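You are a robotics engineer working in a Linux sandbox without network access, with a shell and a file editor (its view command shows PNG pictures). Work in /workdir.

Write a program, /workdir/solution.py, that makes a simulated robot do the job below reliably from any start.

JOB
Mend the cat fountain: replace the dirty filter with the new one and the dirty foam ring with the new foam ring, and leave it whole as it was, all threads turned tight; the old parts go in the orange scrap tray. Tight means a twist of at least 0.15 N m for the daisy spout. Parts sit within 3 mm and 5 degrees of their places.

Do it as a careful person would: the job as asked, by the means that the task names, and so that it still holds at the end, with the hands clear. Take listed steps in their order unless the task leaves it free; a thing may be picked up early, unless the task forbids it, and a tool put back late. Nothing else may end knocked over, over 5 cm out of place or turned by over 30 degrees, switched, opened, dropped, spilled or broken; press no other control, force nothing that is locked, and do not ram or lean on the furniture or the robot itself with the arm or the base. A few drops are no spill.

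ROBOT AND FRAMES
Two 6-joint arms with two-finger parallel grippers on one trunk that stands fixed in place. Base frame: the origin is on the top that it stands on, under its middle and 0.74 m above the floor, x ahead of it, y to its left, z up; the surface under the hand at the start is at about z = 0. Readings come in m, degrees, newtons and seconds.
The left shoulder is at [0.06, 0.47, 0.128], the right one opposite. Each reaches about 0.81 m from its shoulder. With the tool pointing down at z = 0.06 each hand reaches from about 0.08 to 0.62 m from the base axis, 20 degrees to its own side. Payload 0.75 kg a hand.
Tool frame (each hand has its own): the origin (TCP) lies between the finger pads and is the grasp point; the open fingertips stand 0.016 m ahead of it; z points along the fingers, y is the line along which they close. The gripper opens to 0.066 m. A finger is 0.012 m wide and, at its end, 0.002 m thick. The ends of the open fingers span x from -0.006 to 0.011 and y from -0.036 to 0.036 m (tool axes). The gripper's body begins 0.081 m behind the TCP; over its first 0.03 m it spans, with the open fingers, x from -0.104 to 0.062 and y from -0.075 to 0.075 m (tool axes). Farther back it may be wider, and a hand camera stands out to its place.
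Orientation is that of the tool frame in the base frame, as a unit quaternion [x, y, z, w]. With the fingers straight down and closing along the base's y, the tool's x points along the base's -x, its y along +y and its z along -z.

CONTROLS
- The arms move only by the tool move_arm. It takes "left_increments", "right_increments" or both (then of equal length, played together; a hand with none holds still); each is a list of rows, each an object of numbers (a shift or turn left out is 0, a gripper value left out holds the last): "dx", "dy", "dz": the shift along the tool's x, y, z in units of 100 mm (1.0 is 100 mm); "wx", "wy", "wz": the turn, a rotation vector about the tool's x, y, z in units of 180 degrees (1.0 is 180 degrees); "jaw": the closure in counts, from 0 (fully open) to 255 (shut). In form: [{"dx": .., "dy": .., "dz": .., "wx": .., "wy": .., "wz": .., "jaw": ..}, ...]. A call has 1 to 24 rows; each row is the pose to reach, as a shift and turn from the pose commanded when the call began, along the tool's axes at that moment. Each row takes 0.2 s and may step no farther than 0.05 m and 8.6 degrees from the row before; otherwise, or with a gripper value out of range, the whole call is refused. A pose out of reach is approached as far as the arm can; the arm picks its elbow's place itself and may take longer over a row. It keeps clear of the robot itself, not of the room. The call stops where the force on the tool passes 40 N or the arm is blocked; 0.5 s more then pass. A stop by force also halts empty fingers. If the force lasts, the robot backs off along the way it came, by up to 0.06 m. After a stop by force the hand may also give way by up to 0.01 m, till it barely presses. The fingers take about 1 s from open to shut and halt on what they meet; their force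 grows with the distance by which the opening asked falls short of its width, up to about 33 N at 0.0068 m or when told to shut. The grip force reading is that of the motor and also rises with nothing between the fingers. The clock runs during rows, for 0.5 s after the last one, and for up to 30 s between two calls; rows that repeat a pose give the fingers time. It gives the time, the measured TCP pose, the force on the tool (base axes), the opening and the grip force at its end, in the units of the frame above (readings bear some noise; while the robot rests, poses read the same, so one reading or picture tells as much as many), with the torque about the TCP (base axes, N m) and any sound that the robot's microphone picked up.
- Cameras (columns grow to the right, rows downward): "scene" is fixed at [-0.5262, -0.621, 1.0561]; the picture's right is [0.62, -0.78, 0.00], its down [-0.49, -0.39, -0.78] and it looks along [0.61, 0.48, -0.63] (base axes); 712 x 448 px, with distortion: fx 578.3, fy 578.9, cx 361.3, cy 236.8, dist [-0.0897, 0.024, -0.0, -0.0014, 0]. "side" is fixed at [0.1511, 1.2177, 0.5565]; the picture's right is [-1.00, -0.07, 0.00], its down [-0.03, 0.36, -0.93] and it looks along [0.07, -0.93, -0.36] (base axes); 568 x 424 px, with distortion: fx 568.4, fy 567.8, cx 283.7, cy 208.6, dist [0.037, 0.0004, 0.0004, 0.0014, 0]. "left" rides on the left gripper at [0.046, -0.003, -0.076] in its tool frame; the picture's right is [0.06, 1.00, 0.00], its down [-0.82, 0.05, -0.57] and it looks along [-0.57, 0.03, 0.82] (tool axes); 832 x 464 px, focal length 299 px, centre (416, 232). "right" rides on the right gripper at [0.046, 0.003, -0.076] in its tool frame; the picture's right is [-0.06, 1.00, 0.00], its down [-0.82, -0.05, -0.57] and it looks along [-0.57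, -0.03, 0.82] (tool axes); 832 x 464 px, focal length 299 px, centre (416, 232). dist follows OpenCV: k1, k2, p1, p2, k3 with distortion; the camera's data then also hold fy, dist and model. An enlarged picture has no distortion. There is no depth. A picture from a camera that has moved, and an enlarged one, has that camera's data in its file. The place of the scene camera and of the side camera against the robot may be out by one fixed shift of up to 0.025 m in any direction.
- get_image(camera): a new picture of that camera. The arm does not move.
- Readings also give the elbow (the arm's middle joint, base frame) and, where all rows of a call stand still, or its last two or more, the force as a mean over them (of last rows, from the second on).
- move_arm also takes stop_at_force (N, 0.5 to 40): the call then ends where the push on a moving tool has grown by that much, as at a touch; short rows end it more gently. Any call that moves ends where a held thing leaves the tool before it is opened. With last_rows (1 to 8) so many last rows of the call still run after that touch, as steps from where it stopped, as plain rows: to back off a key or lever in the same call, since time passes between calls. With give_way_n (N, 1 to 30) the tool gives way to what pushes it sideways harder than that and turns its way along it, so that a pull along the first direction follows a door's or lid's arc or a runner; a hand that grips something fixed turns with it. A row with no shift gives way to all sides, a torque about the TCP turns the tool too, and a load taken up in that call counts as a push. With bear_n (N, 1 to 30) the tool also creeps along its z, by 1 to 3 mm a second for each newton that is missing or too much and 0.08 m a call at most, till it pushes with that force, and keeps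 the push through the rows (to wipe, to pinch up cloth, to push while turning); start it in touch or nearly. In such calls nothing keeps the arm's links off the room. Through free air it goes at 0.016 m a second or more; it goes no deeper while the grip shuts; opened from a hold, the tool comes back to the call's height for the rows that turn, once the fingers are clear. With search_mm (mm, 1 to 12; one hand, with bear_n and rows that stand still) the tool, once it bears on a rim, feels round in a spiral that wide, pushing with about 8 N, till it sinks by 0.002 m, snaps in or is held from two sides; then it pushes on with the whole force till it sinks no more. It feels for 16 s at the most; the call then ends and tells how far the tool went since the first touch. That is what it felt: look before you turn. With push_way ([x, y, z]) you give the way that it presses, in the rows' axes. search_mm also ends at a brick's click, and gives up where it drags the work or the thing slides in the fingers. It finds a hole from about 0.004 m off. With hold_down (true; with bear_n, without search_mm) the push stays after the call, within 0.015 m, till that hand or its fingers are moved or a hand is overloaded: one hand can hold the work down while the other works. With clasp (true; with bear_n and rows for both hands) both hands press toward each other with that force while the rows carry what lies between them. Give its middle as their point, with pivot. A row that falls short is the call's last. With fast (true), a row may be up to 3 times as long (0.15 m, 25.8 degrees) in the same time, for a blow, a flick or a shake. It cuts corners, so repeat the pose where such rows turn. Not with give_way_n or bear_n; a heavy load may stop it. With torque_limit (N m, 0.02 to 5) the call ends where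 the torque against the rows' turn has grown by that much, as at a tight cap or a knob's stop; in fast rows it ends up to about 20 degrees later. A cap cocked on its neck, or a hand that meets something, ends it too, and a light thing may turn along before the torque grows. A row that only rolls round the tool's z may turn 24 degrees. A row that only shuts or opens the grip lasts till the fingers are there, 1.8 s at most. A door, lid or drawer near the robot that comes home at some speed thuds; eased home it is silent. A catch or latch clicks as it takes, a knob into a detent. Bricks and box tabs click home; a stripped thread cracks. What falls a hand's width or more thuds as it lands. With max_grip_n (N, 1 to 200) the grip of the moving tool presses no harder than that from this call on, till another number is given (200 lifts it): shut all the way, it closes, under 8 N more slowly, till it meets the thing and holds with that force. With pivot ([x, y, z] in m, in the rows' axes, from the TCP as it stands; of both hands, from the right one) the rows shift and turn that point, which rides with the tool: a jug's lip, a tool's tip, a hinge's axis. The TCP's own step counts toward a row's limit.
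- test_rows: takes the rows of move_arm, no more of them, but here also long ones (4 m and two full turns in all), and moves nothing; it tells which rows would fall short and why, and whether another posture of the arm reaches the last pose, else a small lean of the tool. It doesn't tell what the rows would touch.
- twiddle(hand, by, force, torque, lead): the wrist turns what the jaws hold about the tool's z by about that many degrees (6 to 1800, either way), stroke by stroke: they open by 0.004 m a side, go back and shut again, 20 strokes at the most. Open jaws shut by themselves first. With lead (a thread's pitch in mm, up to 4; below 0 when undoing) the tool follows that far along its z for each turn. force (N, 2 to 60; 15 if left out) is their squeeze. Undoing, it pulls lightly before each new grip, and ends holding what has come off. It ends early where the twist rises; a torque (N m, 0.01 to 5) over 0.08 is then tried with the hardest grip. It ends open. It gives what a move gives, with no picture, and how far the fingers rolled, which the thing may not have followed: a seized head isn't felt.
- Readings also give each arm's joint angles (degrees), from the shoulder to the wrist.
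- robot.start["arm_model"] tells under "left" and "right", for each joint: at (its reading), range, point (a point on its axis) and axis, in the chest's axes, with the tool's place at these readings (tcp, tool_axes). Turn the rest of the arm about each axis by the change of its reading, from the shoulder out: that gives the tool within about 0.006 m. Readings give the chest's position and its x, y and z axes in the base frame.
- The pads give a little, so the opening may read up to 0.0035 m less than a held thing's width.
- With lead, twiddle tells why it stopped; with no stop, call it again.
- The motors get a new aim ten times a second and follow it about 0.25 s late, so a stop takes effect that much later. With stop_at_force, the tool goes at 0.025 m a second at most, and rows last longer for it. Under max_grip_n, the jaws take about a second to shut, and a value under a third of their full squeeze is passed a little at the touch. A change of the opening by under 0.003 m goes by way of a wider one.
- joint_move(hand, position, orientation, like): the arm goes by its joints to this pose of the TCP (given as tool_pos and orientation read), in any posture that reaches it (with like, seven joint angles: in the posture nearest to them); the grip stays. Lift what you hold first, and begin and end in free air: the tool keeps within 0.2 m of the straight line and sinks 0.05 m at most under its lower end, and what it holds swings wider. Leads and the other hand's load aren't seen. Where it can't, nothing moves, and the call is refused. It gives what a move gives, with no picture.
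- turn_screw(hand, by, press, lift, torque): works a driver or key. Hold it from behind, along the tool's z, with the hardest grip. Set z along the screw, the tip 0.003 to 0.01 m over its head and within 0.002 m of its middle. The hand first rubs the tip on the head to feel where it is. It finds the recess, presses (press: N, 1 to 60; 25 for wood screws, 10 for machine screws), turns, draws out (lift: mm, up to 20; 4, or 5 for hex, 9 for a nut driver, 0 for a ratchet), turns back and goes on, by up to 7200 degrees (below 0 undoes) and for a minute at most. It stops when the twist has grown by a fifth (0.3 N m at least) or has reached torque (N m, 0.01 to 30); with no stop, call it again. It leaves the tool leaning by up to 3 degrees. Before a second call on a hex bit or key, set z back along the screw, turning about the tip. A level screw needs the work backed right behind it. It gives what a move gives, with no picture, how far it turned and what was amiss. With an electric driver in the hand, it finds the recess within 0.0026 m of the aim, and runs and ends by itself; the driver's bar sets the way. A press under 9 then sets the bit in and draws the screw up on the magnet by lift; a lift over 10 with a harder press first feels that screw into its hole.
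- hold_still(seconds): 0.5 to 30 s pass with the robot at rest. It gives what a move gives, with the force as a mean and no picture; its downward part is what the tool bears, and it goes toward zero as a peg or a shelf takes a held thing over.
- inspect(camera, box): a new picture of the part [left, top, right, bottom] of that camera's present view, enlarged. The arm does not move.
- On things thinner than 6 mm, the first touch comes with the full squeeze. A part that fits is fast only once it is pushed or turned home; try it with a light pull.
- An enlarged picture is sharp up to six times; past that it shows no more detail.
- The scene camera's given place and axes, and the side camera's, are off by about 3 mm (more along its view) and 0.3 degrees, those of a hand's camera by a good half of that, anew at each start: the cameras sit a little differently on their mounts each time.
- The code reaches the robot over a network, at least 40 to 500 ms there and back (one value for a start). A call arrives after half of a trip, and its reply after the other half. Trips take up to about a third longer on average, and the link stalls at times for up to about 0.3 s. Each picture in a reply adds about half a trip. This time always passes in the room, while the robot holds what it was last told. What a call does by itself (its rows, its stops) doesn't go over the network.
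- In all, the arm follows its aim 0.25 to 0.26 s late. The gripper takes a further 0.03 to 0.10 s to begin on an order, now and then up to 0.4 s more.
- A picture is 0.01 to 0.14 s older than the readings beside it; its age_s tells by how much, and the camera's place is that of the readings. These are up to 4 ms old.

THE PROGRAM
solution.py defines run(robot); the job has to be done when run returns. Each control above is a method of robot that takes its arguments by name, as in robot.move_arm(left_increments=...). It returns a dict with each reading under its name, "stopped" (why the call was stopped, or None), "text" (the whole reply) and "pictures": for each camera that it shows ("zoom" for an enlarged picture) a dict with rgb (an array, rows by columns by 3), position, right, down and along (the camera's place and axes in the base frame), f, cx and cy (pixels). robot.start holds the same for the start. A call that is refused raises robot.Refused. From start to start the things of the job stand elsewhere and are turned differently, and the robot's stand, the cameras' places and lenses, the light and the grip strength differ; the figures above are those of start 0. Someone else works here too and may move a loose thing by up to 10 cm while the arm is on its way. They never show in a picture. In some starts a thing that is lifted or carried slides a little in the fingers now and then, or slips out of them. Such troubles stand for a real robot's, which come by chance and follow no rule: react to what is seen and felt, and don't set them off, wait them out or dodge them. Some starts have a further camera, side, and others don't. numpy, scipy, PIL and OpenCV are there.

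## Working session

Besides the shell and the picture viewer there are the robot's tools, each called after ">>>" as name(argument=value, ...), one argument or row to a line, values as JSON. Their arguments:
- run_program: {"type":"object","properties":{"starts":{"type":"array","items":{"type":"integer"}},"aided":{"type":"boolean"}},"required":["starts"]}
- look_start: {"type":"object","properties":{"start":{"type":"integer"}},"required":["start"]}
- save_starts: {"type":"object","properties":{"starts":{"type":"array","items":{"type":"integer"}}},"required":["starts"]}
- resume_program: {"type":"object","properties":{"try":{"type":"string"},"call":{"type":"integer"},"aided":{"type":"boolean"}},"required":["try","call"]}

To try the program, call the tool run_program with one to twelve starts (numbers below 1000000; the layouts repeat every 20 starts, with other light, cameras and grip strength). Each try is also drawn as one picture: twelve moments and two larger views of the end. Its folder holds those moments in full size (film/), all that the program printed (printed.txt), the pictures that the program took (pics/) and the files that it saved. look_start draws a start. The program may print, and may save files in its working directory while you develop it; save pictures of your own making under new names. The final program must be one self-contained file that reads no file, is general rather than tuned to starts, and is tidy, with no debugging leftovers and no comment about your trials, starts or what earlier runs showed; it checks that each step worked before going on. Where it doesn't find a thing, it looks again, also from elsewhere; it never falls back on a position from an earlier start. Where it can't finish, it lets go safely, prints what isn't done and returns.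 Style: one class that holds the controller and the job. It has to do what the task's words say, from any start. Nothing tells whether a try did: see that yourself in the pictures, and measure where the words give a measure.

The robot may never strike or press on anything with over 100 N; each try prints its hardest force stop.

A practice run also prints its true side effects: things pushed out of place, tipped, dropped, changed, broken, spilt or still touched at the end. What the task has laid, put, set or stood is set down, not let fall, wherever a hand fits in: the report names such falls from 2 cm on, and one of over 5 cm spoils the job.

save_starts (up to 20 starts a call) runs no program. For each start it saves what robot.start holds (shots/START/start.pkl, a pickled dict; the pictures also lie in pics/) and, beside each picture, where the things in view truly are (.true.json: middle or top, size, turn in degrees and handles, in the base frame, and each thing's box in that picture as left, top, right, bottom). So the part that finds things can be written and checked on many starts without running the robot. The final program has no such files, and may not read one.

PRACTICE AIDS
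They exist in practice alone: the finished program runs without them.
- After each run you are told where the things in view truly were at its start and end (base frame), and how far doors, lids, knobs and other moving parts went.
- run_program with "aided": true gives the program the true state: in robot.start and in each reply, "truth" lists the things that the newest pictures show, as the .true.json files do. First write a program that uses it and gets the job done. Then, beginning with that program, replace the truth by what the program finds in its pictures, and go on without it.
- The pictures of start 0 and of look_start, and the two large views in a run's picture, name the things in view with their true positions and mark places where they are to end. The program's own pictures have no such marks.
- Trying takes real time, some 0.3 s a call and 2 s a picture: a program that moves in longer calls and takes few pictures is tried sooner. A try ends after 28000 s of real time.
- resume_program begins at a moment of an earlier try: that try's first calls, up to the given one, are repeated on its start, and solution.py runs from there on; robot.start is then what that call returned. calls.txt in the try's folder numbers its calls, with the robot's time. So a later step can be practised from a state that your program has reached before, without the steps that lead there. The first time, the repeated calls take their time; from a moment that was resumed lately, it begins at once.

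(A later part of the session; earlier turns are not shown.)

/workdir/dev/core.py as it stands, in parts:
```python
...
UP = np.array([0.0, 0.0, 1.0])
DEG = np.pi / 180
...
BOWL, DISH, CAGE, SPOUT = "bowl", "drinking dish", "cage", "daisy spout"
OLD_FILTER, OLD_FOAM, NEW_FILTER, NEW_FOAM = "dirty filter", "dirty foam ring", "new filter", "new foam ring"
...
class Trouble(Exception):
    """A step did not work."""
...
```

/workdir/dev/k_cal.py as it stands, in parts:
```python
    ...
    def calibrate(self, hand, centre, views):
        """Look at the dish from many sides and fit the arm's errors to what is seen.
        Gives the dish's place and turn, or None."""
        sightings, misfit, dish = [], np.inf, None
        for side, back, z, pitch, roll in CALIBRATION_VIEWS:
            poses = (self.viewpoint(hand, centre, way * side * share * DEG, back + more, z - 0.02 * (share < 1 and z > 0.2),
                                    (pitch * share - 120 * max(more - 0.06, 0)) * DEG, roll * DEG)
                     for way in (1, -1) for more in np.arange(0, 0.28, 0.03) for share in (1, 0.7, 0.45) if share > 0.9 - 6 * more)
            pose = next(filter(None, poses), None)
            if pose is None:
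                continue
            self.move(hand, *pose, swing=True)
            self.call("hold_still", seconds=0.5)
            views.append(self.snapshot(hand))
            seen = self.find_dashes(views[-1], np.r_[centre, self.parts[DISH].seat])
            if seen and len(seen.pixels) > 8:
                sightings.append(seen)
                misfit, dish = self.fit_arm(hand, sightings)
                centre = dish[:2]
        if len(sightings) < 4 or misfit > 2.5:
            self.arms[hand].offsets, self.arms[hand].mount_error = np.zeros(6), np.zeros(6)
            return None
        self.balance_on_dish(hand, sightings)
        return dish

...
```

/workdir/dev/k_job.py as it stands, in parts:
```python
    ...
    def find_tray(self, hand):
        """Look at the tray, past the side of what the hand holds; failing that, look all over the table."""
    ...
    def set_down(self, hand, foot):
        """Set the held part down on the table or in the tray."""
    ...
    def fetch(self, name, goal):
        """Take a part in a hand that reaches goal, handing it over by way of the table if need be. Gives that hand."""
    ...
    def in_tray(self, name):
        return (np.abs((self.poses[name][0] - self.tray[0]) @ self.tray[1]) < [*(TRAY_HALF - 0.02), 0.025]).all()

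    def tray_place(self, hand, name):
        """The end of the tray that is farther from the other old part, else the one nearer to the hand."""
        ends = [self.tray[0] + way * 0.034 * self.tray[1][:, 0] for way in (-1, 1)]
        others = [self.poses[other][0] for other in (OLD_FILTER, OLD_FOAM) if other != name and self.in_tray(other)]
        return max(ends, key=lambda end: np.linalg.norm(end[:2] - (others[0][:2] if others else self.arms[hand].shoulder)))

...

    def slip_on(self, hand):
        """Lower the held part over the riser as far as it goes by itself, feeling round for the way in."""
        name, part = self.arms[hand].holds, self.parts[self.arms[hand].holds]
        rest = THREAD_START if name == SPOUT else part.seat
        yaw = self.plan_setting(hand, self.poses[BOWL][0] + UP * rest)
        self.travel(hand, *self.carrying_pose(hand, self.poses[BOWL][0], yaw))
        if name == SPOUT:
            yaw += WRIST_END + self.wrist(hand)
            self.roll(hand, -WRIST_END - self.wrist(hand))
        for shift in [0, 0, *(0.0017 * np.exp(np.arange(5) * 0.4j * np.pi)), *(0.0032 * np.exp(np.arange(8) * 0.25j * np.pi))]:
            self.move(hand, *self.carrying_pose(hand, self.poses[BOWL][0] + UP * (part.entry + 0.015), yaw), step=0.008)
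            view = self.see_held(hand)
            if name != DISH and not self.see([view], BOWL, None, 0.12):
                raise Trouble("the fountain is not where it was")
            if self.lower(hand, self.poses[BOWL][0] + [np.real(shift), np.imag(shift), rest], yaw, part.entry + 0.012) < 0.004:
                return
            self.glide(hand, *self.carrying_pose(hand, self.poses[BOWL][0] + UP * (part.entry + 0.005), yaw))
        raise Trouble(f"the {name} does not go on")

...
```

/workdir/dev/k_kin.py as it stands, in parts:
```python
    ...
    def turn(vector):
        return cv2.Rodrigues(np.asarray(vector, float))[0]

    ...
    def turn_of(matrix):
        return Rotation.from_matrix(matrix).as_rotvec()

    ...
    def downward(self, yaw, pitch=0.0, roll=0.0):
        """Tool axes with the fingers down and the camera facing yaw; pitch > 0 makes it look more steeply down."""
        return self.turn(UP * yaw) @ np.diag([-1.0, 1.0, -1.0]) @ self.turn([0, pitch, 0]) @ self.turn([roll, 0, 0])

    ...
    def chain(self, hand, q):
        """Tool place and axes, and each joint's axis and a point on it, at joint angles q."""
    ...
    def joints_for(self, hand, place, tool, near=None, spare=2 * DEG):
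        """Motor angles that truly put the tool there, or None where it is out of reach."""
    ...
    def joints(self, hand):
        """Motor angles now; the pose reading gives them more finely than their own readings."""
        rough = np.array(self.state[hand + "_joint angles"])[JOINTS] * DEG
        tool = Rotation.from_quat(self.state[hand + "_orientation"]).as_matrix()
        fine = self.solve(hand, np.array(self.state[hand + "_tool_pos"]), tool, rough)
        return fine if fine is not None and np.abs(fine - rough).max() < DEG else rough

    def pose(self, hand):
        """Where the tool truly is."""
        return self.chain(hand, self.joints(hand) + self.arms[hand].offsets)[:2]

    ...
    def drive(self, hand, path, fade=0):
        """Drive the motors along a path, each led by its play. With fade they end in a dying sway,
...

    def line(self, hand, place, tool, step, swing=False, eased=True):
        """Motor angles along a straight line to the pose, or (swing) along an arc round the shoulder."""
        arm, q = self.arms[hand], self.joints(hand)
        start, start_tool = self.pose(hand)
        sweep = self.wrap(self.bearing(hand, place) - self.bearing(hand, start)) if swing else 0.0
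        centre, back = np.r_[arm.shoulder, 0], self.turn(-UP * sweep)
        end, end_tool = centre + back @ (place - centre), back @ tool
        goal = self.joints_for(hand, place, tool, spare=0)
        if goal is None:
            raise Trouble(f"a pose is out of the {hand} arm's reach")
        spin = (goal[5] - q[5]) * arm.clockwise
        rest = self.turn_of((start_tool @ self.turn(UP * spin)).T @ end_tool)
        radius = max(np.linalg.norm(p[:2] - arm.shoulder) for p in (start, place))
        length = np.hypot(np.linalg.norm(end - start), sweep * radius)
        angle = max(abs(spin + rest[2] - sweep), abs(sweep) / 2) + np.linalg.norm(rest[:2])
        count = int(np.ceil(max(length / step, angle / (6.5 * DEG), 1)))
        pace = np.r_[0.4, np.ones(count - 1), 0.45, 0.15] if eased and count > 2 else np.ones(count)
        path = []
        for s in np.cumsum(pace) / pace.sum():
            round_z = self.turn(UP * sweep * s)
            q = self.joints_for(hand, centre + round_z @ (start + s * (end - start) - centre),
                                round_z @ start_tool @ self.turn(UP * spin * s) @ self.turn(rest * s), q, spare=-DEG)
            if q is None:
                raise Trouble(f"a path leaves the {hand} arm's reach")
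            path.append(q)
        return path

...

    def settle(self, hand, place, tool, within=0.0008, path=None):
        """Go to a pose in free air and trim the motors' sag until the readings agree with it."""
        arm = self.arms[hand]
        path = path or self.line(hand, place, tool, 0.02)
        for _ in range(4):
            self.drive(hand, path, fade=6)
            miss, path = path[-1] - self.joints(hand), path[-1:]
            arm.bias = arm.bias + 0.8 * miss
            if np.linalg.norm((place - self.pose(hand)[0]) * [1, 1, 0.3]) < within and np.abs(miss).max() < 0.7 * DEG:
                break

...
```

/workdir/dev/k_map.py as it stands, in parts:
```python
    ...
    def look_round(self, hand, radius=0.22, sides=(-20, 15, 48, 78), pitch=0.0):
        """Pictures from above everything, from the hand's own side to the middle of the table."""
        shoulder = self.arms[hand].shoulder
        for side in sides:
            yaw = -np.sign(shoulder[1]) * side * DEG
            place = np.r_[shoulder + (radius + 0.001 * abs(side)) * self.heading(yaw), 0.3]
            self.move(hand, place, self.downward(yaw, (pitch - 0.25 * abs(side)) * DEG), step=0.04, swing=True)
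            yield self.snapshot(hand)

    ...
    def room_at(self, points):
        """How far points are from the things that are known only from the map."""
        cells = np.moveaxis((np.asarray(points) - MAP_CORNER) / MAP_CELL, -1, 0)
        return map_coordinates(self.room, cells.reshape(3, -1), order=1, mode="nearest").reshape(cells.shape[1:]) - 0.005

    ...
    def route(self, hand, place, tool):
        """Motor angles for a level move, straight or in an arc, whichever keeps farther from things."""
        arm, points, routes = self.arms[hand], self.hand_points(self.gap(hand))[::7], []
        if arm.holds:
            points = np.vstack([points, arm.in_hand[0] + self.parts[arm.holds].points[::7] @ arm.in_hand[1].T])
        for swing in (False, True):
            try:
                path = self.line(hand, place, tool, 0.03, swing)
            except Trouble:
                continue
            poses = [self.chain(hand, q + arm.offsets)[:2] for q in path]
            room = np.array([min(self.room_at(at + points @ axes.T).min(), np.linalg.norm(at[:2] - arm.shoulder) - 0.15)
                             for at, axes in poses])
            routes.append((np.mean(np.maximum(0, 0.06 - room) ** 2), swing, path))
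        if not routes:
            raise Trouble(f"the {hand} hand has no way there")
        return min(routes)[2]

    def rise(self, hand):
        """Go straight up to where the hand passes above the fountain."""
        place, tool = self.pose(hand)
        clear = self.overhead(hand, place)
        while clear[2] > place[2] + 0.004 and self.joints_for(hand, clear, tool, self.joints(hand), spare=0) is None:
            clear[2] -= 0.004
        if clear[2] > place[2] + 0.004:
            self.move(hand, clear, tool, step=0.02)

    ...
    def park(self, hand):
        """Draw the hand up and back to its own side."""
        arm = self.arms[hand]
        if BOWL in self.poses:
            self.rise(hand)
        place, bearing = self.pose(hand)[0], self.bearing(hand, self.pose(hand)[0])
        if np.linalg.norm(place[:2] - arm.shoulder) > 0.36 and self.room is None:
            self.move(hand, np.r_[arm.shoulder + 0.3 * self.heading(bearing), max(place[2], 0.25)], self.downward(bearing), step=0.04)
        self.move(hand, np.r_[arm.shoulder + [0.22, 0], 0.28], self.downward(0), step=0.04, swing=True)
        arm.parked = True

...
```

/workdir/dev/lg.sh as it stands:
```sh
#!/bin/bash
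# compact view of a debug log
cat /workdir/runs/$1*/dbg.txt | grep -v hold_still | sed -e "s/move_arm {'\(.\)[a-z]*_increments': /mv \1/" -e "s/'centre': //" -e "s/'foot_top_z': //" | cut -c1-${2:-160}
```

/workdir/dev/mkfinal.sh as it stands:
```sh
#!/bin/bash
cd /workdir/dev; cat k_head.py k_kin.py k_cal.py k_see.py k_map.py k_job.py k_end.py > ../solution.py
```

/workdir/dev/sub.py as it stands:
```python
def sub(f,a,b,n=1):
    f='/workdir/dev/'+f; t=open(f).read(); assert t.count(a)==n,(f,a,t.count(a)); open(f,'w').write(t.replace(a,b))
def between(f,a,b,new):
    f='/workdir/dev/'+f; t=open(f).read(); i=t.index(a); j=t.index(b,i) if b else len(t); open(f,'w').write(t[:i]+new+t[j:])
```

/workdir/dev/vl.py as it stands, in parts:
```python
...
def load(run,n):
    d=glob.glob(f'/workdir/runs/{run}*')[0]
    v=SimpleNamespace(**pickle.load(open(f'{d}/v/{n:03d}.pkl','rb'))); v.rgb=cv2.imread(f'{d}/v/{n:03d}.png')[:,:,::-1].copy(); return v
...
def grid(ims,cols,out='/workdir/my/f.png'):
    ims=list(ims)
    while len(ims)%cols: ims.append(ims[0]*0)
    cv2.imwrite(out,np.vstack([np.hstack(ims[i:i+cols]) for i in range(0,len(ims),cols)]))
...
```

```bash
cd /workdir/dev; ./lg.sh 022_start8 200 | awk '/STEP 8/,/#452 /' | grep -v "look left" | cut -c1-175 | head -100
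```

```text
@ STEP 8 put on the new foam ring #385 t=600 cpu=58 23:34
> pick left new foam ring t=600
> approach left new foam ring t=600
#386 t=602 mv l2, 'max_grip_n': 200} p [273.7 469.7 283.8] tilt [ 2.2 -0.8] yaw 0 F [-0.8, 0.3, -0.4] Mz -0.04 gap 66.2 0.0 
  easiest left new foam ring [97. 82. 43.] yaw 65 z [ 0.02 -0.29 -0.96] crowd 0.37
#387 t=608 mv r24} p [ 278.1 -467.1  285. ] tilt [1.3 0.9] yaw 2 F [1.6, 0.5, -6.6] Mz 0.01 gap 64.0 0.1 
#388 t=608 mv r1} p [ 277.1 -469.6  285.8] tilt [1.3 0.9] yaw 1 F [1.5, 1.1, -7.5] Mz 0.0 gap 64.0 0.1 
#389 t=613 mv l17} p [221.8 146.6 170.6] tilt [ -1.2 -14.1] yaw 51 F [1.8, 0.5, 5.3] Mz -0.06 gap 66.2 0.0 
#390 t=615 mv l6} p [123.8  71.2 135.2] tilt [  1.2 -16.7] yaw 65 F [-1.4, 11.3, -1.6] Mz -0.04 gap 66.2 0.1 
#393 t=617 mv l2} p [ 71.7  95.9 138.4] tilt [  1.1 -17.5] yaw 66 F [2.2, -12.7, 1.6] Mz 0.03 gap 66.2 0.1 
  fit new foam ring 2 1 ('sup 0.77 n 141 like 0.99', [97.1, 79.0, 29.5], '6.8')
  ~ see True new foam ring [97.1 79.  29.5] lean 6.8 err [-1.9  0.   2.5] true tilt 6 yaw -93.0
  easiest left new foam ring [97. 84. 51.] yaw 65 z [-0.03 -0.32 -0.95] crowd 0.09
#396 t=620 mv l2} p [124.8  71.9 135.4] tilt [ -1.2 -18.3] yaw 65 F [-3.0, 11.3, -3.6] Mz 0.04 gap 66.2 0.1 
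#399 t=623 mv l5} p [ 69.5  96.4 139.6] tilt [ -1.1 -19.3] yaw 66 F [0.8, -11.8, 0.9] Mz -0.06 gap 66.2 0.1 
  fit new foam ring 2 1 ('sup 0.79 n 138 like 0.99', [96.9, 78.7, 29.9], '6.0')
  ~ see True new foam ring [96.9 78.7 29.9] lean 6.0 err [-2.1 -0.3  2.9] true tilt 6 yaw -93.0
#402 t=626 mv l2, 'max_grip_n': 200} p [ 69.1  96.7 139.5] tilt [ -1.3 -19.2] yaw 66 F [0.0, -10.3, 0.3] Mz -0.02 gap 66.2 0.0 
#403 t=629 mv l12} p [ 97.1  86.1 100.6] tilt [ -1.2 -18.3] yaw 66 F [-1.0, 1.1, -4.9] Mz 0.0 gap 66.2 0.0 
#404 t=631 mv l8} p [ 97.7  84.2 101.6] tilt [ -1.6 -18.3] yaw 65 F [-0.8, 3.0, -3.0] Mz -0.08 gap 66.2 0.1 
#405 t=633 mv l8} p [95.3 83.5 99.8] tilt [ -1.6 -18. ] yaw 65 F [-0.8, 3.2, -3.5] Mz 0.02 gap 66.2 0.0 
#406 t=636 mv l8} p [99.3 84.5 99.9] tilt [ -1.7 -18.1] yaw 65 F [0.6, 0.4, -4.0] Mz -0.02 gap 66.2 0.0 
  fit new foam ring 3 1 ('sup 0.81 n 220 like 0.99', [97.0, 78.7, 30.0], '6.6')
  ~ see True new foam ring [97.  78.7 30. ] lean 6.6 err [-2.  -0.3  3. ] true tilt 6 yaw -93.0
#409 t=638 mv l2} p [97.8 84.6 93.8] tilt [ -1.9 -18.1] yaw 65 F [1.4, -1.4, 5.7] Mz -0.01 gap 66.2 0.0 
#410 t=639 mv l2} p [98.4 84.6 84.4] tilt [ -1.8 -18. ] yaw 65 F [1.2, -2.0, 6.7] Mz -0.06 gap 66.2 0.0 
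#411 t=640 mv l2} p [98.  84.4 77.7] tilt [ -1.8 -18. ] yaw 65 F [0.8, -1.7, 4.8] Mz -0.12 gap 66.2 0.0 
#412 t=641 mv l2} p [97.6 83.5 70.2] tilt [ -1.8 -18. ] yaw 65 F [1.2, -2.0, 6.9] Mz -0.08 gap 66.2 0.0 
#413 t=642 mv l2} p [97.7 83.7 61.5] tilt [ -1.7 -18.1] yaw 65 F [0.6, -1.7, 6.5] Mz -0.02 gap 66.2 0.1 
#414 t=644 mv l2} p [97.8 84.2 55.7] tilt [ -1.4 -18.2] yaw 66 F [1.2, -2.4, 6.4] Mz -0.08 gap 66.2 0.0 
#415 t=644 mv l1} p [97.8 85.6 50.4] tilt [ -1.4 -18.2] yaw 66 F [1.0, -2.5, 5.6] Mz -0.09 gap 66.2 0.1 
  glide True [ 0.9  1.5 -0.7]
#416 t=647 mv l2, 'max_grip_n': 15} p [95.2 86.9 46.5] tilt [ -1.7 -18. ] yaw 66 F [4.5, 1.6, 4.6] Mz -0.28 gap 50.2 14.2 
#417 t=648 mv l3} p [93.4 89.8 55.8] tilt [ -1.8 -17.8] yaw 66 F [-5.5, -2.5, -12.9] Mz -0.21 gap 50.6 13.4 
#418 t=650 mv l3} p [94.6 84.  73.5] tilt [ -1.8 -18.8] yaw 66 F [-0.4, -0.4, 2.0] Mz -0.06 gap 37.8 0.0 {'stopped': 'stopped in row 3 (left hand): the held thing left the too
@ TROUBLE in pick #418 Trouble('the left hand met something (stopped in row 3 (left hand): the held thing left the tool; the commanded pose is now the measured one)')
@ RETRY
#419 t=651 mv l2, 'max_grip_n': 200} p [95.5 83.7 73.4] tilt [ -1.6 -18.9] yaw 66 F [1.1, -2.8, 1.6] Mz -0.01 gap 49.8 0.0 
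#420 t=653 mv l6} p [ 94.3  81.7 142.6] tilt [ -2.1 -19.7] yaw 66 F [0.9, 0.1, -8.3] Mz 0.02 gap 49.8 0.2 
#421 t=654 mv l2, 'max_grip_n': 200} p [ 94.4  81.4 143.3] tilt [ -1.9 -19.9] yaw 66 F [2.0, -2.0, -6.5] Mz 0.07 gap 65.5 0.1 
> search new foam ring t=654
#422 t=660 mv l24} p [ 83.2 178.9 191.2] tilt [-4.4 -6.9] yaw -71 F [0.8, -0.7, -8.7] Mz 0.07 gap 65.5 0.2 
#423 t=661 mv l4} p [ 82.1 192.  194. ] tilt [-0.4 -5.3] yaw -85 F [2.4, -11.2, 1.8] Mz 0.05 gap 65.5 0.0 
  fit new foam ring 1 1 ('sup 0.53 n 58 like 0.92', [95.4, 62.4, 1.3], '3.1')
  fit new foam ring 1 26 ('sup 0.80 n 74 like 0.93', [97.2, 85.2, 31.6], '6.3')
  fit new foam ring 1 24 ('sup 0.81 n 74 like 0.93', [97.2, 85.4, 31.8], '6.3')
  ~ see True new foam ring [97.2 85.4 31.8] lean 6.3 err [-1.8 -0.6  1.8] true tilt 6 yaw -99.0
> pick left new foam ring t=662
> approach left new foam ring t=662
#426 t=665 mv l2, 'max_grip_n': 200} p [ 81.7 192.7 194. ] tilt [-0.2 -5.2] yaw -86 F [1.2, -8.8, 0.3] Mz 0.04 gap 65.5 0.1 
  easiest left new foam ring [97. 90. 53.] yaw 65 z [-0.04 -0.31 -0.95] crowd 0.01
#427 t=671 mv l24} p [118.1  87.9 141.5] tilt [ -5.5 -15.9] yaw 50 F [1.7, 1.5, 4.9] Mz -0.08 gap 65.5 0.1 
#428 t=673 mv l4} p [122.1  76.3 135.1] tilt [ -2.8 -18. ] yaw 65 F [-0.5, 3.2, 1.9] Mz -0.02 gap 65.5 0.2 
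#431 t=676 mv l5} p [ 68.1 100.5 140.3] tilt [ -2.8 -18.8] yaw 65 F [1.7, -12.4, 1.0] Mz -0.01 gap 65.5 0.1 
  fit new foam ring 2 1 ('sup 0.75 n 137 like 0.97', [97.0, 86.6, 32.2], '6.0')
  ~ see True new foam ring [97.  86.6 32.2] lean 6.0 err [-2.   0.6  2.2] true tilt 6 yaw -99.0
#434 t=678 mv l2, 'max_grip_n': 200} p [ 67.7 101.  140.5] tilt [ -2.7 -18.8] yaw 65 F [1.6, -10.1, -0.9] Mz 0.01 gap 65.5 0.0 
#435 t=681 mv l12} p [ 96.2  91.9 102.6] tilt [ -2.6 -18.3] yaw 65 F [-0.1, 3.8, -5.9] Mz 0.04 gap 65.5 0.0 
#436 t=684 mv l8} p [ 96.3  90.3 101.3] tilt [ -2.4 -18. ] yaw 66 F [0.0, 3.8, -1.7] Mz 0.01 gap 65.5 0.1 
#437 t=686 mv l8} p [ 96.1  91.1 100.7] tilt [ -2.1 -17.9] yaw 65 F [1.0, -1.3, -0.3] Mz -0.09 gap 65.5 0.0 
#438 t=688 mv l8} p [ 97.   91.7 102.5] tilt [ -2.3 -17.7] yaw 65 F [0.3, 0.7, 0.4] Mz -0.06 gap 65.5 0.1 
  fit new foam ring 3 1 ('sup 0.77 n 218 like 0.97', [97.1, 86.4, 32.4], '6.5')
  ~ see True new foam ring [97.1 86.4 32.4] lean 6.5 err [-1.9  0.4  2.4] true tilt 6 yaw -99.0
#441 t=691 mv l2} p [97.1 92.2 92. ] tilt [ -2.2 -17.5] yaw 66 F [0.8, -1.0, 5.4] Mz -0.09 gap 65.5 0.1 
#442 t=692 mv l2} p [97.2 90.2 87.3] tilt [ -2.2 -17.5] yaw 65 F [0.5, -0.6, 5.9] Mz -0.09 gap 65.5 0.1 
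#443 t=693 mv l2} p [96.  91.2 80. ] tilt [ -2.4 -17.8] yaw 65 F [0.0, -1.8, 5.9] Mz -0.05 gap 65.5 0.1 
#444 t=694 mv l2} p [96.4 91.4 72.3] tilt [ -2.3 -17.7] yaw 65 F [-0.2, 0.3, 5.1] Mz -0.04 gap 65.5 0.1 
#445 t=695 mv l2} p [97.2 91.  64.3] tilt [ -2.1 -17.9] yaw 65 F [1.3, -1.5, 6.6] Mz -0.05 gap 65.5 0.0 
#446 t=696 mv l2} p [97.3 92.1 57.5] tilt [ -2.1 -17.8] yaw 65 F [0.3, -1.8, 5.7] Mz -0.07 gap 65.5 0.1 
#447 t=697 mv l1} p [97.2 91.1 53.3] tilt [ -2.1 -17.9] yaw 65 F [1.7, -2.2, 6.5] Mz -0.12 gap 65.5 0.1 
  glide True [ 0.1 -0.5 -0.2]
#448 t=699 mv l2, 'max_grip_n': 15} p [95.1 91.7 50.9] tilt [ -2.4 -17.5] yaw 65 F [0.6, 2.0, 0.8] Mz 0.01 gap 50.2 10.2 
#449 t=700 mv l3} p [93.6 90.4 60.4] tilt [ -2.4 -17.2] yaw 65 F [-3.3, -0.9, -14.7] Mz -0.16 gap 50.2 13.4 
#450 t=702 mv l3} p [95.7 90.6 78.9] tilt [ -2.5 -18.1] yaw 65 F [1.3, -1.7, 3.5] Mz -0.02 gap 33.3 0.0 {'stopped': 'stopped in row 3 (left hand): the held thing left the tool
@ TROUBLE in pick #450 Trouble('the left hand met something (stopped in row 3 (left hand): the held thing left the tool; the commanded pose is now the measured one)')
@ RETRY
#451 t=703 mv l2, 'max_grip_n': 200} p [96.1 90.6 78.8] tilt [ -2.3 -18.1] yaw 65 F [-0.6, 1.2, 0.2] Mz 0.04 gap 45.4 0.0 
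#452 t=704 mv l5} p [ 95.7  91.9 137.2] tilt [ -2.1 -18.6] yaw 66 F [1.2, -0.1, -8.5] Mz 0.03 gap 45.4 0.0 
```

View /workdir/runs/022_start8/film.png

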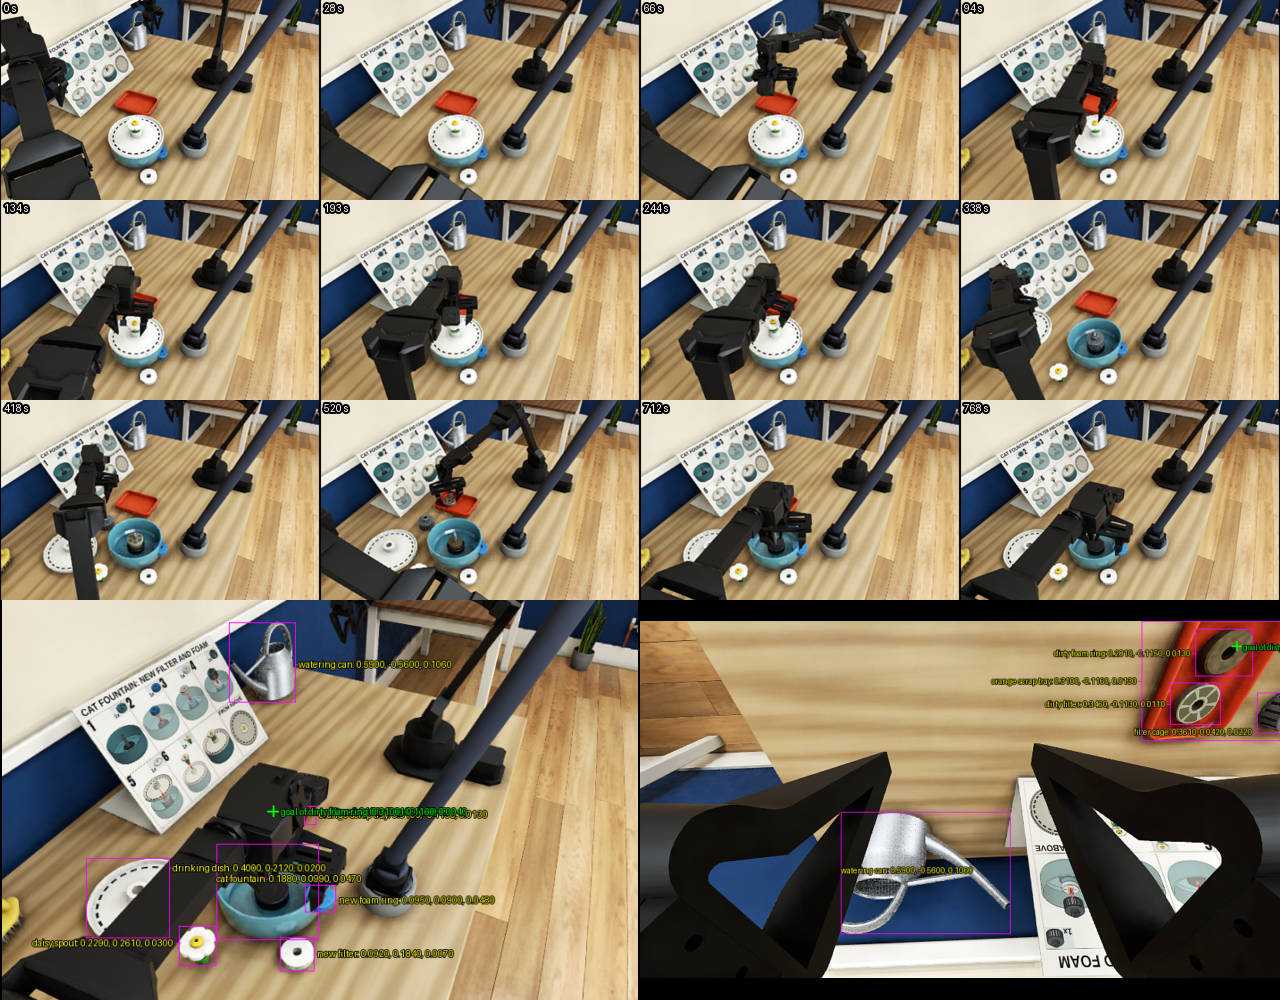

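```bash
cd /workdir/dev; ./lg.sh 022_start17 200 | awk '/STEP 7/,/STEP 8/' | grep -E "max_grip_n': 15|~|TROUBLE|mv l3}|easiest|glide" | cut -c1-150 | head -70
```

```text
  easiest left new filter [219. 208.  73.] yaw -103 z [ 0.12 -0.1  -0.99] crowd 0.00
  ~ see True new filter [221.3 209.4  59.7] lean 6.9 err [ 3.3 -2.6  4.7] true tilt 7 yaw -86.0
  ~ see True new filter [221.2 209.5  59.7] lean 6.4 err [ 3.2 -2.5  4.7] true tilt 7 yaw -86.0
  glide True [ 0.1 -0.4  0.3]
#551 t=807 mv l2, 'max_grip_n': 15} p [218.4 208.7  77.4] tilt [ 7.2 -5.6] yaw -103 F [1.3, -2.1, 4.2] Mz 0.13 gap 54.6 14.7 
#552 t=808 mv l3} p [217.4 210.   83.9] tilt [ 6.7 -5. ] yaw -102 F [2.2, -0.7, -18.5] Mz 0.15 gap 54.1 14.7 
#553 t=809 mv l3} p [218.5 206.1 107.2] tilt [ 7.7 -6.8] yaw -103 F [-1.8, 0.6, 4.2] Mz -0.05 gap 38.1 0.2 {'stopped': 'stopped in row 3 (left hand): 
@ TROUBLE in pick #553 Trouble('the left hand met something (stopped in row 3 (left hand): the held thing left the tool; the commanded pose is now the
  ~ see True new filter [224.2 211.1  62.5] lean 4.6 err [ 3.2 -1.9  5.5] true tilt 7 yaw -87.0
  easiest left new filter [223. 210.  82.] yaw -103 z [ 0.04 -0.07 -1.  ] crowd 0.00
  ~ see True new filter [224.4 210.9  61.5] lean 6.4 err [ 3.4 -2.1  4.5] true tilt 7 yaw -87.0
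  ~ see True new filter [224.3 210.8  61.4] lean 6.8 err [ 3.3 -2.2  4.4] true tilt 7 yaw -87.0
  glide True [ 0.2 -0.   0.4]
#575 t=838 mv l2, 'max_grip_n': 15} p [222.9 210.2  78.3] tilt [ 2.5 -3.3] yaw -102 F [0.6, 1.9, 1.7] Mz -0.04 gap 54.1 12.8 
#576 t=839 mv l3} p [224.  210.6  88.1] tilt [ 2.5 -3.3] yaw -102 F [1.0, -1.4, -15.5] Mz 0.08 gap 54.2 12.2 
#577 t=841 mv l3} p [224.1 207.6 105.4] tilt [ 2.9 -4.2] yaw -103 F [2.2, -2.8, 2.6] Mz 0.01 gap 29.2 0.1 {'stopped': 'stopped in row 3 (left hand): t
@ TROUBLE in pick #577 Trouble('the left hand met something (stopped in row 3 (left hand): the held thing left the tool; the commanded pose is now the
  ~ see True new filter [224.3 212.8  64. ] lean 4.1 err [ 3.3 -2.2  5. ] true tilt 7 yaw -88.0
  easiest left new filter [223. 212.  83.] yaw -102 z [ 0.04 -0.06 -1.  ] crowd 0.00
  ~ see True new filter [224.4 212.4  63.4] lean 6.6 err [ 3.4 -2.6  4.4] true tilt 7 yaw -88.0
  ~ see True new filter [224.3 212.5  63.3] lean 6.6 err [ 3.3 -2.5  4.3] true tilt 7 yaw -88.0
  glide True [-0.5  0.2  0.6]
#599 t=872 mv l2, 'max_grip_n': 15} p [222.7 212.5  81. ] tilt [ 2.4 -3.3] yaw -102 F [-0.3, -0.2, -0.5] Mz 0.02 gap 54.3 15.6 
#600 t=873 mv l3} p [222.7 213.7  90.7] tilt [ 2.2 -3.1] yaw -102 F [2.7, -2.9, -17.8] Mz -0.13 gap 53.9 15.8 
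#601 t=876 mv l3} p [222.3 212.  110. ] tilt [ 2.5 -4. ] yaw -102 F [-2.4, 2.4, -0.3] Mz 0.02 gap 38.2 0.0 {'stopped': 'stopped in row 3 (left hand): 
@ TROUBLE in pick #601 Trouble('the left hand met something (stopped in row 3 (left hand): the held thing left the tool; the commanded pose is now the
  ~ see True new filter [222.9 217.1  70.5] lean 0.7 err [ 2.9 -0.9  0.5] true tilt 0 yaw -101.0
  easiest left new filter [223. 215.  90.] yaw -102 z [ 0.  0. -1.] crowd 0.00
  ~ see True new filter [223.1 217.   69.9] lean 0.5 err [ 3.1 -1.  -0.1] true tilt 0 yaw -101.0
  ~ see True new filter [223.1 217.   70. ] lean 0.9 err [ 3.1 -1.   0. ] true tilt 0 yaw -101.0
  glide True [-0.7 -0.4  0.5]
#624 t=906 mv l2, 'max_grip_n': 15} p [222.1 214.9  89.2] tilt [ 0.2 -0.2] yaw -102 F [-3.4, 1.8, 5.4] Mz 0.03 gap 55.3 12.2 
#625 t=907 mv l3} p [223.2 214.5 104.1] tilt [ 0.3 -0.7] yaw -102 F [-0.4, -1.1, -9.2] Mz -0.04 gap 55.3 12.0 
#626 t=908 mv l3} p [222.7 214.4 114.3] tilt [ 0.3 -0.2] yaw -102 F [1.1, -0.7, -9.9] Mz -0.02 gap 55.3 12.1 
  glide True [ 0.7 -0.5  1.1]
  ~ held new filter [223.6 216.7 115.4] lean 0.6 err [ 2.6 -1.3 -0.6] true tilt 0 yaw -101.0
  easiest left new filter [423. 521.  19.] yaw 8 z [ 0.01  0.01 -1.  ] crowd 0.06
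  ~ held new filter [419.9 519.  111.5] lean 1.8 err [ 3.9 -2.  -0.5] true tilt 1 yaw 9.0
  glide False [ 1.4 -0.1  4.4]
#649 t=938 mv l3} p [424.8 521.3  31.4] tilt [-0.6  0.3] yaw 8 F [-0.7, -0.1, -9.7] Mz 0.0 gap 65.6 0.0 
  glide True [0.2 0.2 1.2]
  ~ see True new filter [421.7 519.9  -0.5] lean 0.1 err [ 3.7 -2.1 -0.5] true tilt 0 yaw 9.0
```

```bash
cd /workdir/dev; ./lg.sh 022_start16 200 | awk '/STEP 8/,/FAILED/' | grep -E -A3 "max_grip_n': 15" | cut -c1-130 | head -24;  ./lg.sh 022_start16 200 | awk '/STEP 8/,/FAILED/' | grep -E "~|easiest" | cut -c1-130 | head -12; grep -n "look" ../runs/022_start16/dbg.txt | awk -F'#' '$2+0>470 && $2+0<520' | tr '\n' ' '; python - <<'E'
from vl import *
import glob
ims=[]
for r,ns in (('022_start8',(392,408,425)),('022_start16',None),('022_start17',None)):
    fs=sorted(int(f[-7:-4]) for f in glob.glob(f'/workdir/runs/{r}/v/*.png'))
    if ns is None: ns=[n for n in fs if n>(472 if '16' in r else 520)][:3]
    for n in ns:
        v=load(r,n); im=cv2.resize(v.rgb[:,:,::-1],(520,290)); cv2.putText(im,f'{r} {n}',(5,280),0,0.6,(0,255,255),2); ims.append(im)
grid(ims,3)
E
```

```text
#510 t=733 mv l2, 'max_grip_n': 15} p [200.3 113.4  22.9] tilt [4.9 4.8] yaw -54 F [1.5, -6.8, 0.1] Mz -0.59 gap 51.6 13.4 
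#511 t=734 mv l3} p [198.4 114.   31.2] tilt [4.6 5.3] yaw -54 F [-0.4, 0.2, -11.5] Mz -0.39 gap 50.6 14.5 
#512 t=736 mv l3} p [201.1 111.5  51.3] tilt [5.3 3.7] yaw -54 F [0.3, 0.3, 3.3] Mz 0.03 gap 28.9 0.0 {'stopped': 'stopped in row 
@ TROUBLE in pick #512 Trouble('the left hand met something (stopped in row 3 (left hand): the held thing left the tool; the comma
--
#543 t=780 mv l2, 'max_grip_n': 15} p [211.1 103.4  23.4] tilt [1.8 4.7] yaw -23 F [-0.5, 5.0, 0.7] Mz -0.12 gap 50.7 15.0 
#544 t=781 mv l3} p [210.7 103.5  33.5] tilt [1.5 5.1] yaw -23 F [0.3, 1.2, -8.6] Mz -0.02 gap 50.3 14.2 
#545 t=783 mv l3} p [212.4 103.3  51.4] tilt [2.2 4. ] yaw -22 F [-0.4, -0.5, 3.7] Mz 0.01 gap 40.8 0.0 {'stopped': 'stopped in ro
@ TROUBLE in pick #545 Trouble('the left hand met something (stopped in row 3 (left hand): the held thing left the tool; the comma
--
#575 t=822 mv l2, 'max_grip_n': 15} p [216.5 102.5  22.9] tilt [1.8 4.3] yaw -37 F [-0.2, 4.9, -0.4] Mz 0.14 gap 52.1 12.8 
#576 t=823 mv l3} p [214.6 103.5  32.4] tilt [1.3 4.6] yaw -37 F [0.1, -3.5, -11.7] Mz -0.25 gap 52.1 16.4 
#577 t=824 mv l3} p [218.4 100.6  50. ] tilt [2.2 3.3] yaw -37 F [-0.5, -1.8, 3.3] Mz -0.02 gap 32.9 0.1 {'stopped': 'stopped in r
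@ TROUBLE in pick #577 Trouble('the left hand met something (stopped in row 3 (left hand): the held thing left the tool; the comma
--
#614 t=876 mv l2, 'max_grip_n': 15} p [211.9 104.4  24. ] tilt [4.9 6.5] yaw -216 F [-0.2, 6.7, 3.1] Mz 0.27 gap 51.8 16.7 
#615 t=877 mv l3} p [210.2 103.9  34.5] tilt [4.4 6.5] yaw -216 F [-2.3, -8.2, -11.1] Mz 0.24 gap 51.5 11.3 
#616 t=879 mv l3} p [212.8 101.1  50.4] tilt [5.4 5.1] yaw -216 F [1.0, -5.9, 2.6] Mz 0.0 gap 34.9 0.2 {'stopped': 'stopped in row
@ TROUBLE in pick #616 Trouble('the left hand met something (stopped in row 3 (left hand): the held thing left the tool; the comma
  easiest left new foam ring [205. 111.  21.] yaw -114 z [-0.11 -0.18 -0.98] crowd 13.55
  ~ see True new foam ring [199.8 112.7   4.5] lean 2.1 err [ 0.8 -2.3  1.5] true tilt 7 yaw -76.0
  easiest left new foam ring [201. 111.  26.] yaw -54 z [ 0.  0. -1.] crowd 6.12
  ~ see True new foam ring [202.4 114.6   6.6] lean 6.9 err [ 3.4 -0.4  3.6] true tilt 7 yaw -76.0
  easiest left new foam ring [202. 111.  27.] yaw -53 z [ 0.09  0.08 -0.99] crowd 1.16
  ~ see True new foam ring [202.5 114.9   7.1] lean 7.4 err [ 3.5 -0.1  4.1] true tilt 7 yaw -76.0
  ~ see True new foam ring [202.3 114.9   7.1] lean 7.1 err [ 3.3 -0.1  4.1] true tilt 7 yaw -76.0
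  ~ see True new foam ring [211.5 103.1   4.2] lean 5.2 err [ 3.5 -0.9  1.2] true tilt 7 yaw -72.0
  easiest left new foam ring [213. 101.  25.] yaw -23 z [ 0.04  0.08 -1.  ] crowd 3.76
  ~ see True new foam ring [210.7 104.8   7.3] lean 8.8 err [2.7 0.8 4.3] true tilt 7 yaw -72.0
  ~ see True new foam ring [210.7 104.8   7.4] lean 8.8 err [2.7 0.8 4.4] true tilt 7 yaw -72.0
  ~ see True new foam ring [217.5 101.4   3.8] lean 4.2 err [ 3.5 -0.6  0.8] true tilt 7 yaw -68.0
743:#472 look left 755:#477 look left 758:#480 look left 765:#484 look left 768:#487 look left 776:#490 look left 779:#493 look left 788:#500 look left 812:#518 look left 
```

View /workdir/my/f.png

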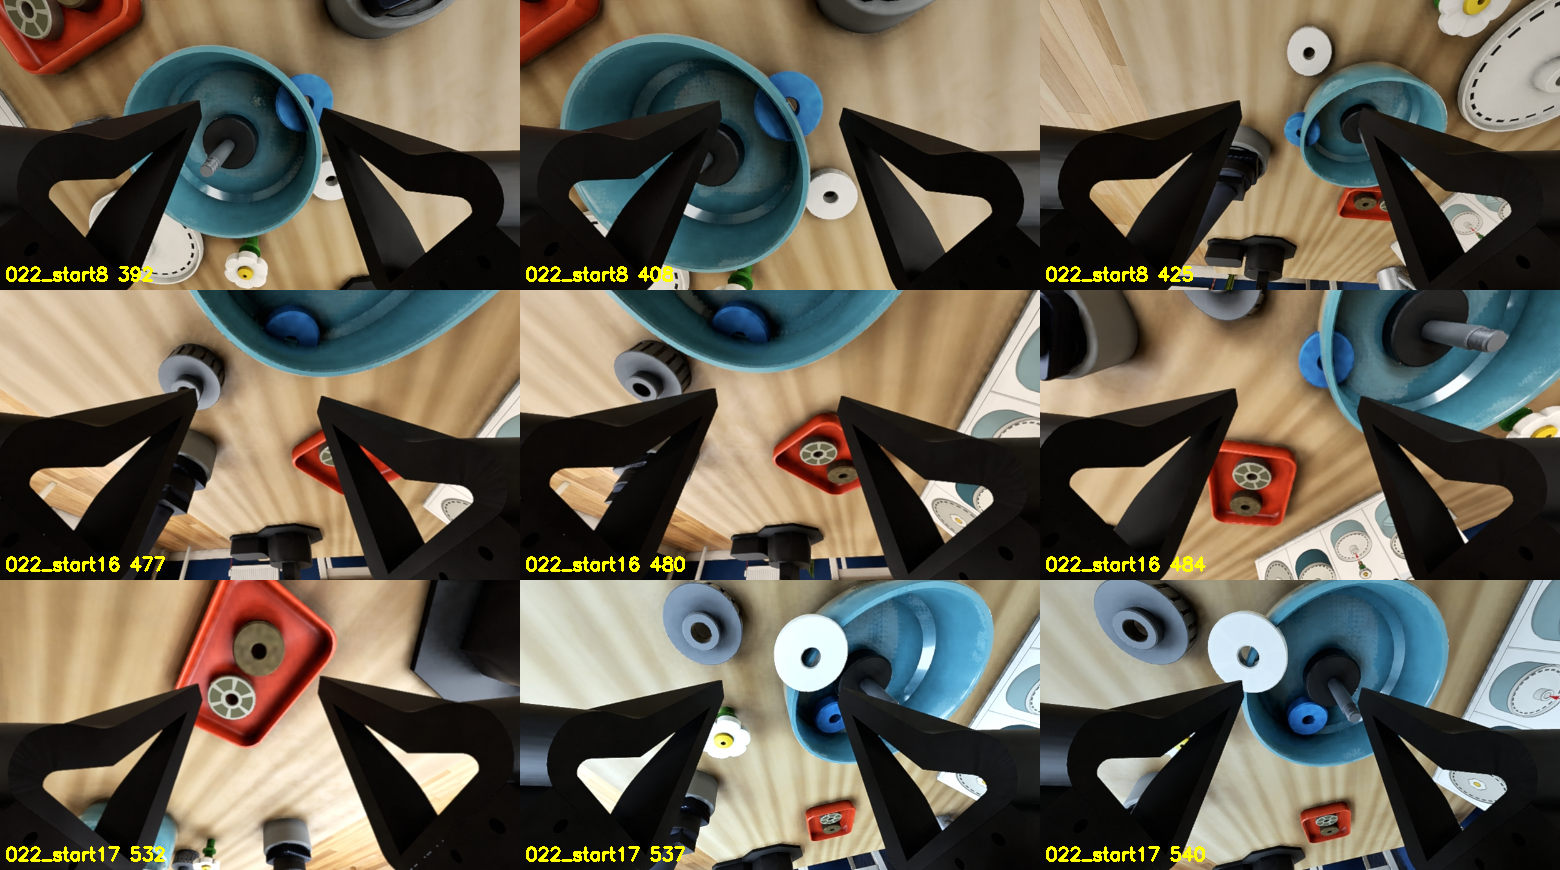

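```bash
cd /workdir/dev; python - <<'E'
from sub import *
between('k_kin.py','    def line(self','    def settle(','''    def goal(self, hand, place, tool):
        q = self.joints_for(hand, place, tool, spare=0)
        if q is None:
            raise Trouble(f"a pose is out of the {hand} arm's reach")
        return q

    @staticmethod
    def shares(steps, eased=True):
        """How far along a path each of its rows lies."""
        count = int(np.ceil(max(steps, 1)))
        pace = np.r_[0.4, np.ones(count - 1), 0.45, 0.15] if eased and count > 2 else np.ones(count)
        return np.cumsum(pace) / pace.sum()

    def line(self, hand, place, tool, step, eased=True):
        """Motor angles along a straight line to the pose; where that leaves the arm's reach, those of a sweep."""
        q, (start, start_tool) = self.joints(hand), self.pose(hand)
        spin = (self.goal(hand, place, tool)[5] - q[5]) * self.arms[hand].clockwise
        rest = self.turn_of((start_tool @ self.turn(UP * spin)).T @ tool)
        angle, path = abs(spin + rest[2]) + np.linalg.norm(rest[:2]), []
        for s in self.shares(max(np.linalg.norm(place - start) / step, angle / (6.5 * DEG)), eased):
            q = self.joints_for(hand, start + s * (place - start), start_tool @ self.turn(UP * spin * s) @ self.turn(rest * s), q, -DEG)
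            if q is None:
                return self.sweep(hand, place, tool, step)
            path.append(q)
        return path

    def sweep(self, hand, place, tool, step):
        """Motor angles to the pose with all joints turning evenly, and the tool rising or sinking evenly where it can."""
        arm, q, goal, start = self.arms[hand], self.joints(hand), self.goal(hand, place, tool), self.pose(hand)[0]
        poses = [self.chain(hand, way + arm.offsets)[:2] for way in np.linspace(q, goal, 9)]
        length, angle = np.sum([(np.linalg.norm(b[0] - a[0]), np.linalg.norm(self.turn_of(a[1].T @ b[1])))
                                for a, b in zip(poses, poses[1:])], 0)
        path = []
        for s in self.shares(max(length / step, angle / (6.5 * DEG))):
            even = q + s * (goal - q)
            at, axes = self.chain(hand, even + arm.offsets)[:2]
            level = self.joints_for(hand, np.r_[at[:2], start[2] + s * (place[2] - start[2])], axes, even, 0)
            path.append(even if level is None else level)
        return path

    def move(self, hand, place, tool, step=0.03):
        self.drive(hand, self.line(hand, place, tool, step))

    def swing(self, hand, place, tool, step=0.04):
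        self.drive(hand, self.sweep(hand, place, tool, step))

''')
sub('k_cal.py','self.move(hand, *pose, swing=True)','self.swing(hand, *pose, step=0.03)')
sub('k_map.py','self.move(hand, place, self.downward(yaw, (pitch - 0.25 * abs(side)) * DEG), step=0.04, swing=True)','self.swing(hand, place, self.downward(yaw, (pitch - 0.25 * abs(side)) * DEG))')
sub('k_map.py','self.move(hand, np.r_[arm.shoulder + [0.22, 0], 0.28], self.downward(0), step=0.04, swing=True)','self.swing(hand, np.r_[arm.shoulder + [0.22, 0], 0.28], self.downward(0))')
between('k_map.py','        for swing in (False, True):','    def rise(','''        for path in (self.line(hand, place, tool, 0.03), self.sweep(hand, place, tool, 0.03)):
            poses = [self.chain(hand, q + arm.offsets)[:2] for q in path]
            room = np.array([min(self.room_at(at + points @ axes.T).min(), np.linalg.norm(at[:2] - arm.shoulder) - 0.15)
                             for at, axes in poses])
            routes.append((np.mean(np.maximum(0, 0.06 - room) ** 2), len(routes), path))
        return min(routes)[2]

''')
between('k_job.py','    def tray_place(','    def slip_on','''    def tray_place(self, name):
        """The end of the tray that is farther from the other old part, else the one nearer to the fountain."""
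        ends = [self.tray[0] + way * 0.034 * self.tray[1][:, 0] for way in (-1, 1)]
        others = [self.poses[other][0] for other in (OLD_FILTER, OLD_FOAM) if other != name and self.in_tray(other)]
        return max(ends, key=lambda end: np.linalg.norm(end - others[0]) if others else -np.linalg.norm(end - self.poses[BOWL][0]))

    def scrap(self, name):
        """Put an old part in the tray."""
        if self.tray is None:
            self.find_tray(self.main)
        if not self.in_tray(name):
            hand = self.fetch(name, self.tray_place(name))
            self.find_tray(hand)
            self.set_down(hand, self.tray_place(name))
        if not self.in_tray(name):
            raise Trouble(f"the {name} is not in the tray")

''')
E
grep -n "swing" k_*.py | grep -v "_v1\|_old\|_v2" | cut -c1-140; grep -E "^   fit|^@" ../runs/022_start9/dbg.txt | head -48 | cut -c1-80 | paste - - 
```

```text
k_cal.py:170:            self.swing(hand, *pose, step=0.03)
k_kin.py:215:    def swing(self, hand, place, tool, step=0.04):
k_map.py:9:            self.swing(hand, place, self.downward(yaw, (pitch - 0.25 * abs(side)) * DEG))
k_map.py:254:        self.swing(hand, np.r_[arm.shoulder + [0.22, 0], 0.28], self.downward(0))
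@ STEP 0 look over the table #0 t=0 cpu=1 23:19	   fit right 1 9 0.46 [ 0.1673  0.1847 -1.9192]
   fit right 2 12 0.49 [ 0.1512  0.1838 -1.8723]	   fit right 3 10 0.49 [ 0.1505  0.1822 -1.872 ]
   fit left 1 21 0.41 [0.1444 0.1799 2.0933]	   fit left 2 17 0.45 [0.1413 0.1751 2.041 ]
   fit left 3 17 0.45 [0.1376 0.179  2.0458]	   fit left 4 18 0.49 [0.1375 0.1798 2.0529]
   fit left 5 17 0.48 [0.1377 0.1798 2.0525]	   fit left 6 14 0.50 [0.1379 0.18   2.0511]
   fit left 7 21 0.51 [0.1377 0.1804 2.0518]	   fit left 8 12 0.50 [0.1377 0.1804 2.0519]
   fit left 1 18 0.49 [0.1455 0.1792 1.8322]	   fit left 2 17 0.53 [0.1391 0.1772 1.7856]
   fit left 3 17 0.52 [0.1369 0.1801 1.7812]	   fit left 4 18 0.54 [0.1373 0.1796 1.7833]
   fit left 5 18 0.52 [0.1372 0.1796 1.7831]	   fit left 6 13 0.52 [0.1373 0.1798 1.7805]
   fit left 7 21 0.54 [0.1373 0.18   1.7839]	   fit left 8 12 0.54 [0.1373 0.1801 1.7837]
   fit left 1 18 0.42 [0.146  0.1793 2.0937]	   fit left 2 17 0.51 [0.1389 0.1772 2.0482]
   fit left 3 17 0.51 [0.1376 0.1793 2.0395]	   fit left 4 18 0.52 [0.1378 0.1797 2.0441]
   fit left 5 17 0.50 [0.1376 0.1798 2.0436]	   fit left 6 15 0.50 [0.1379 0.1799 2.0432]
   fit left 7 21 0.50 [0.1378 0.1802 2.0454]	   fit left 8 13 0.52 [0.1377 0.1802 2.045 ]
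@ RETRY	   fit left 1 18 0.50 [0.1456 0.1794 2.0933]
   fit left 2 17 0.50 [0.1394 0.1769 2.0428]	   fit left 3 17 0.48 [0.1376 0.1799 2.0402]
   fit left 4 18 0.49 [0.1378 0.1799 2.0446]	   fit left 5 17 0.48 [0.1378 0.1798 2.0449]
   fit left 6 14 0.49 [0.1379 0.1798 2.0461]	   fit left 7 21 0.49 [0.1378 0.1801 2.0474]
   fit left 8 12 0.49 [0.1379 0.1801 2.0472]	   fit right 1 19 0.42 [ 0.1624  0.1842 -1.1415]
   fit right 2 14 0.67 [ 0.1491  0.1825 -1.0835]	   fit right 3 10 0.63 [ 0.1518  0.1836 -1.0856]
   fit right 4 10 0.60 [ 0.1504  0.1829 -1.0861]	   fit left 1 18 0.42 [0.1457 0.1795 1.832 ]
   fit left 2 17 0.46 [0.1391 0.1776 1.7842]	   fit left 3 17 0.49 [0.1371 0.1798 1.7813]
   fit left 4 18 0.49 [0.1373 0.1797 1.7852]	   fit left 5 17 0.49 [0.1376 0.1797 1.7846]
   fit left 6 14 0.49 [0.1378 0.1799 1.7842]	   fit left 7 21 0.56 [0.138  0.1796 1.7879]
```

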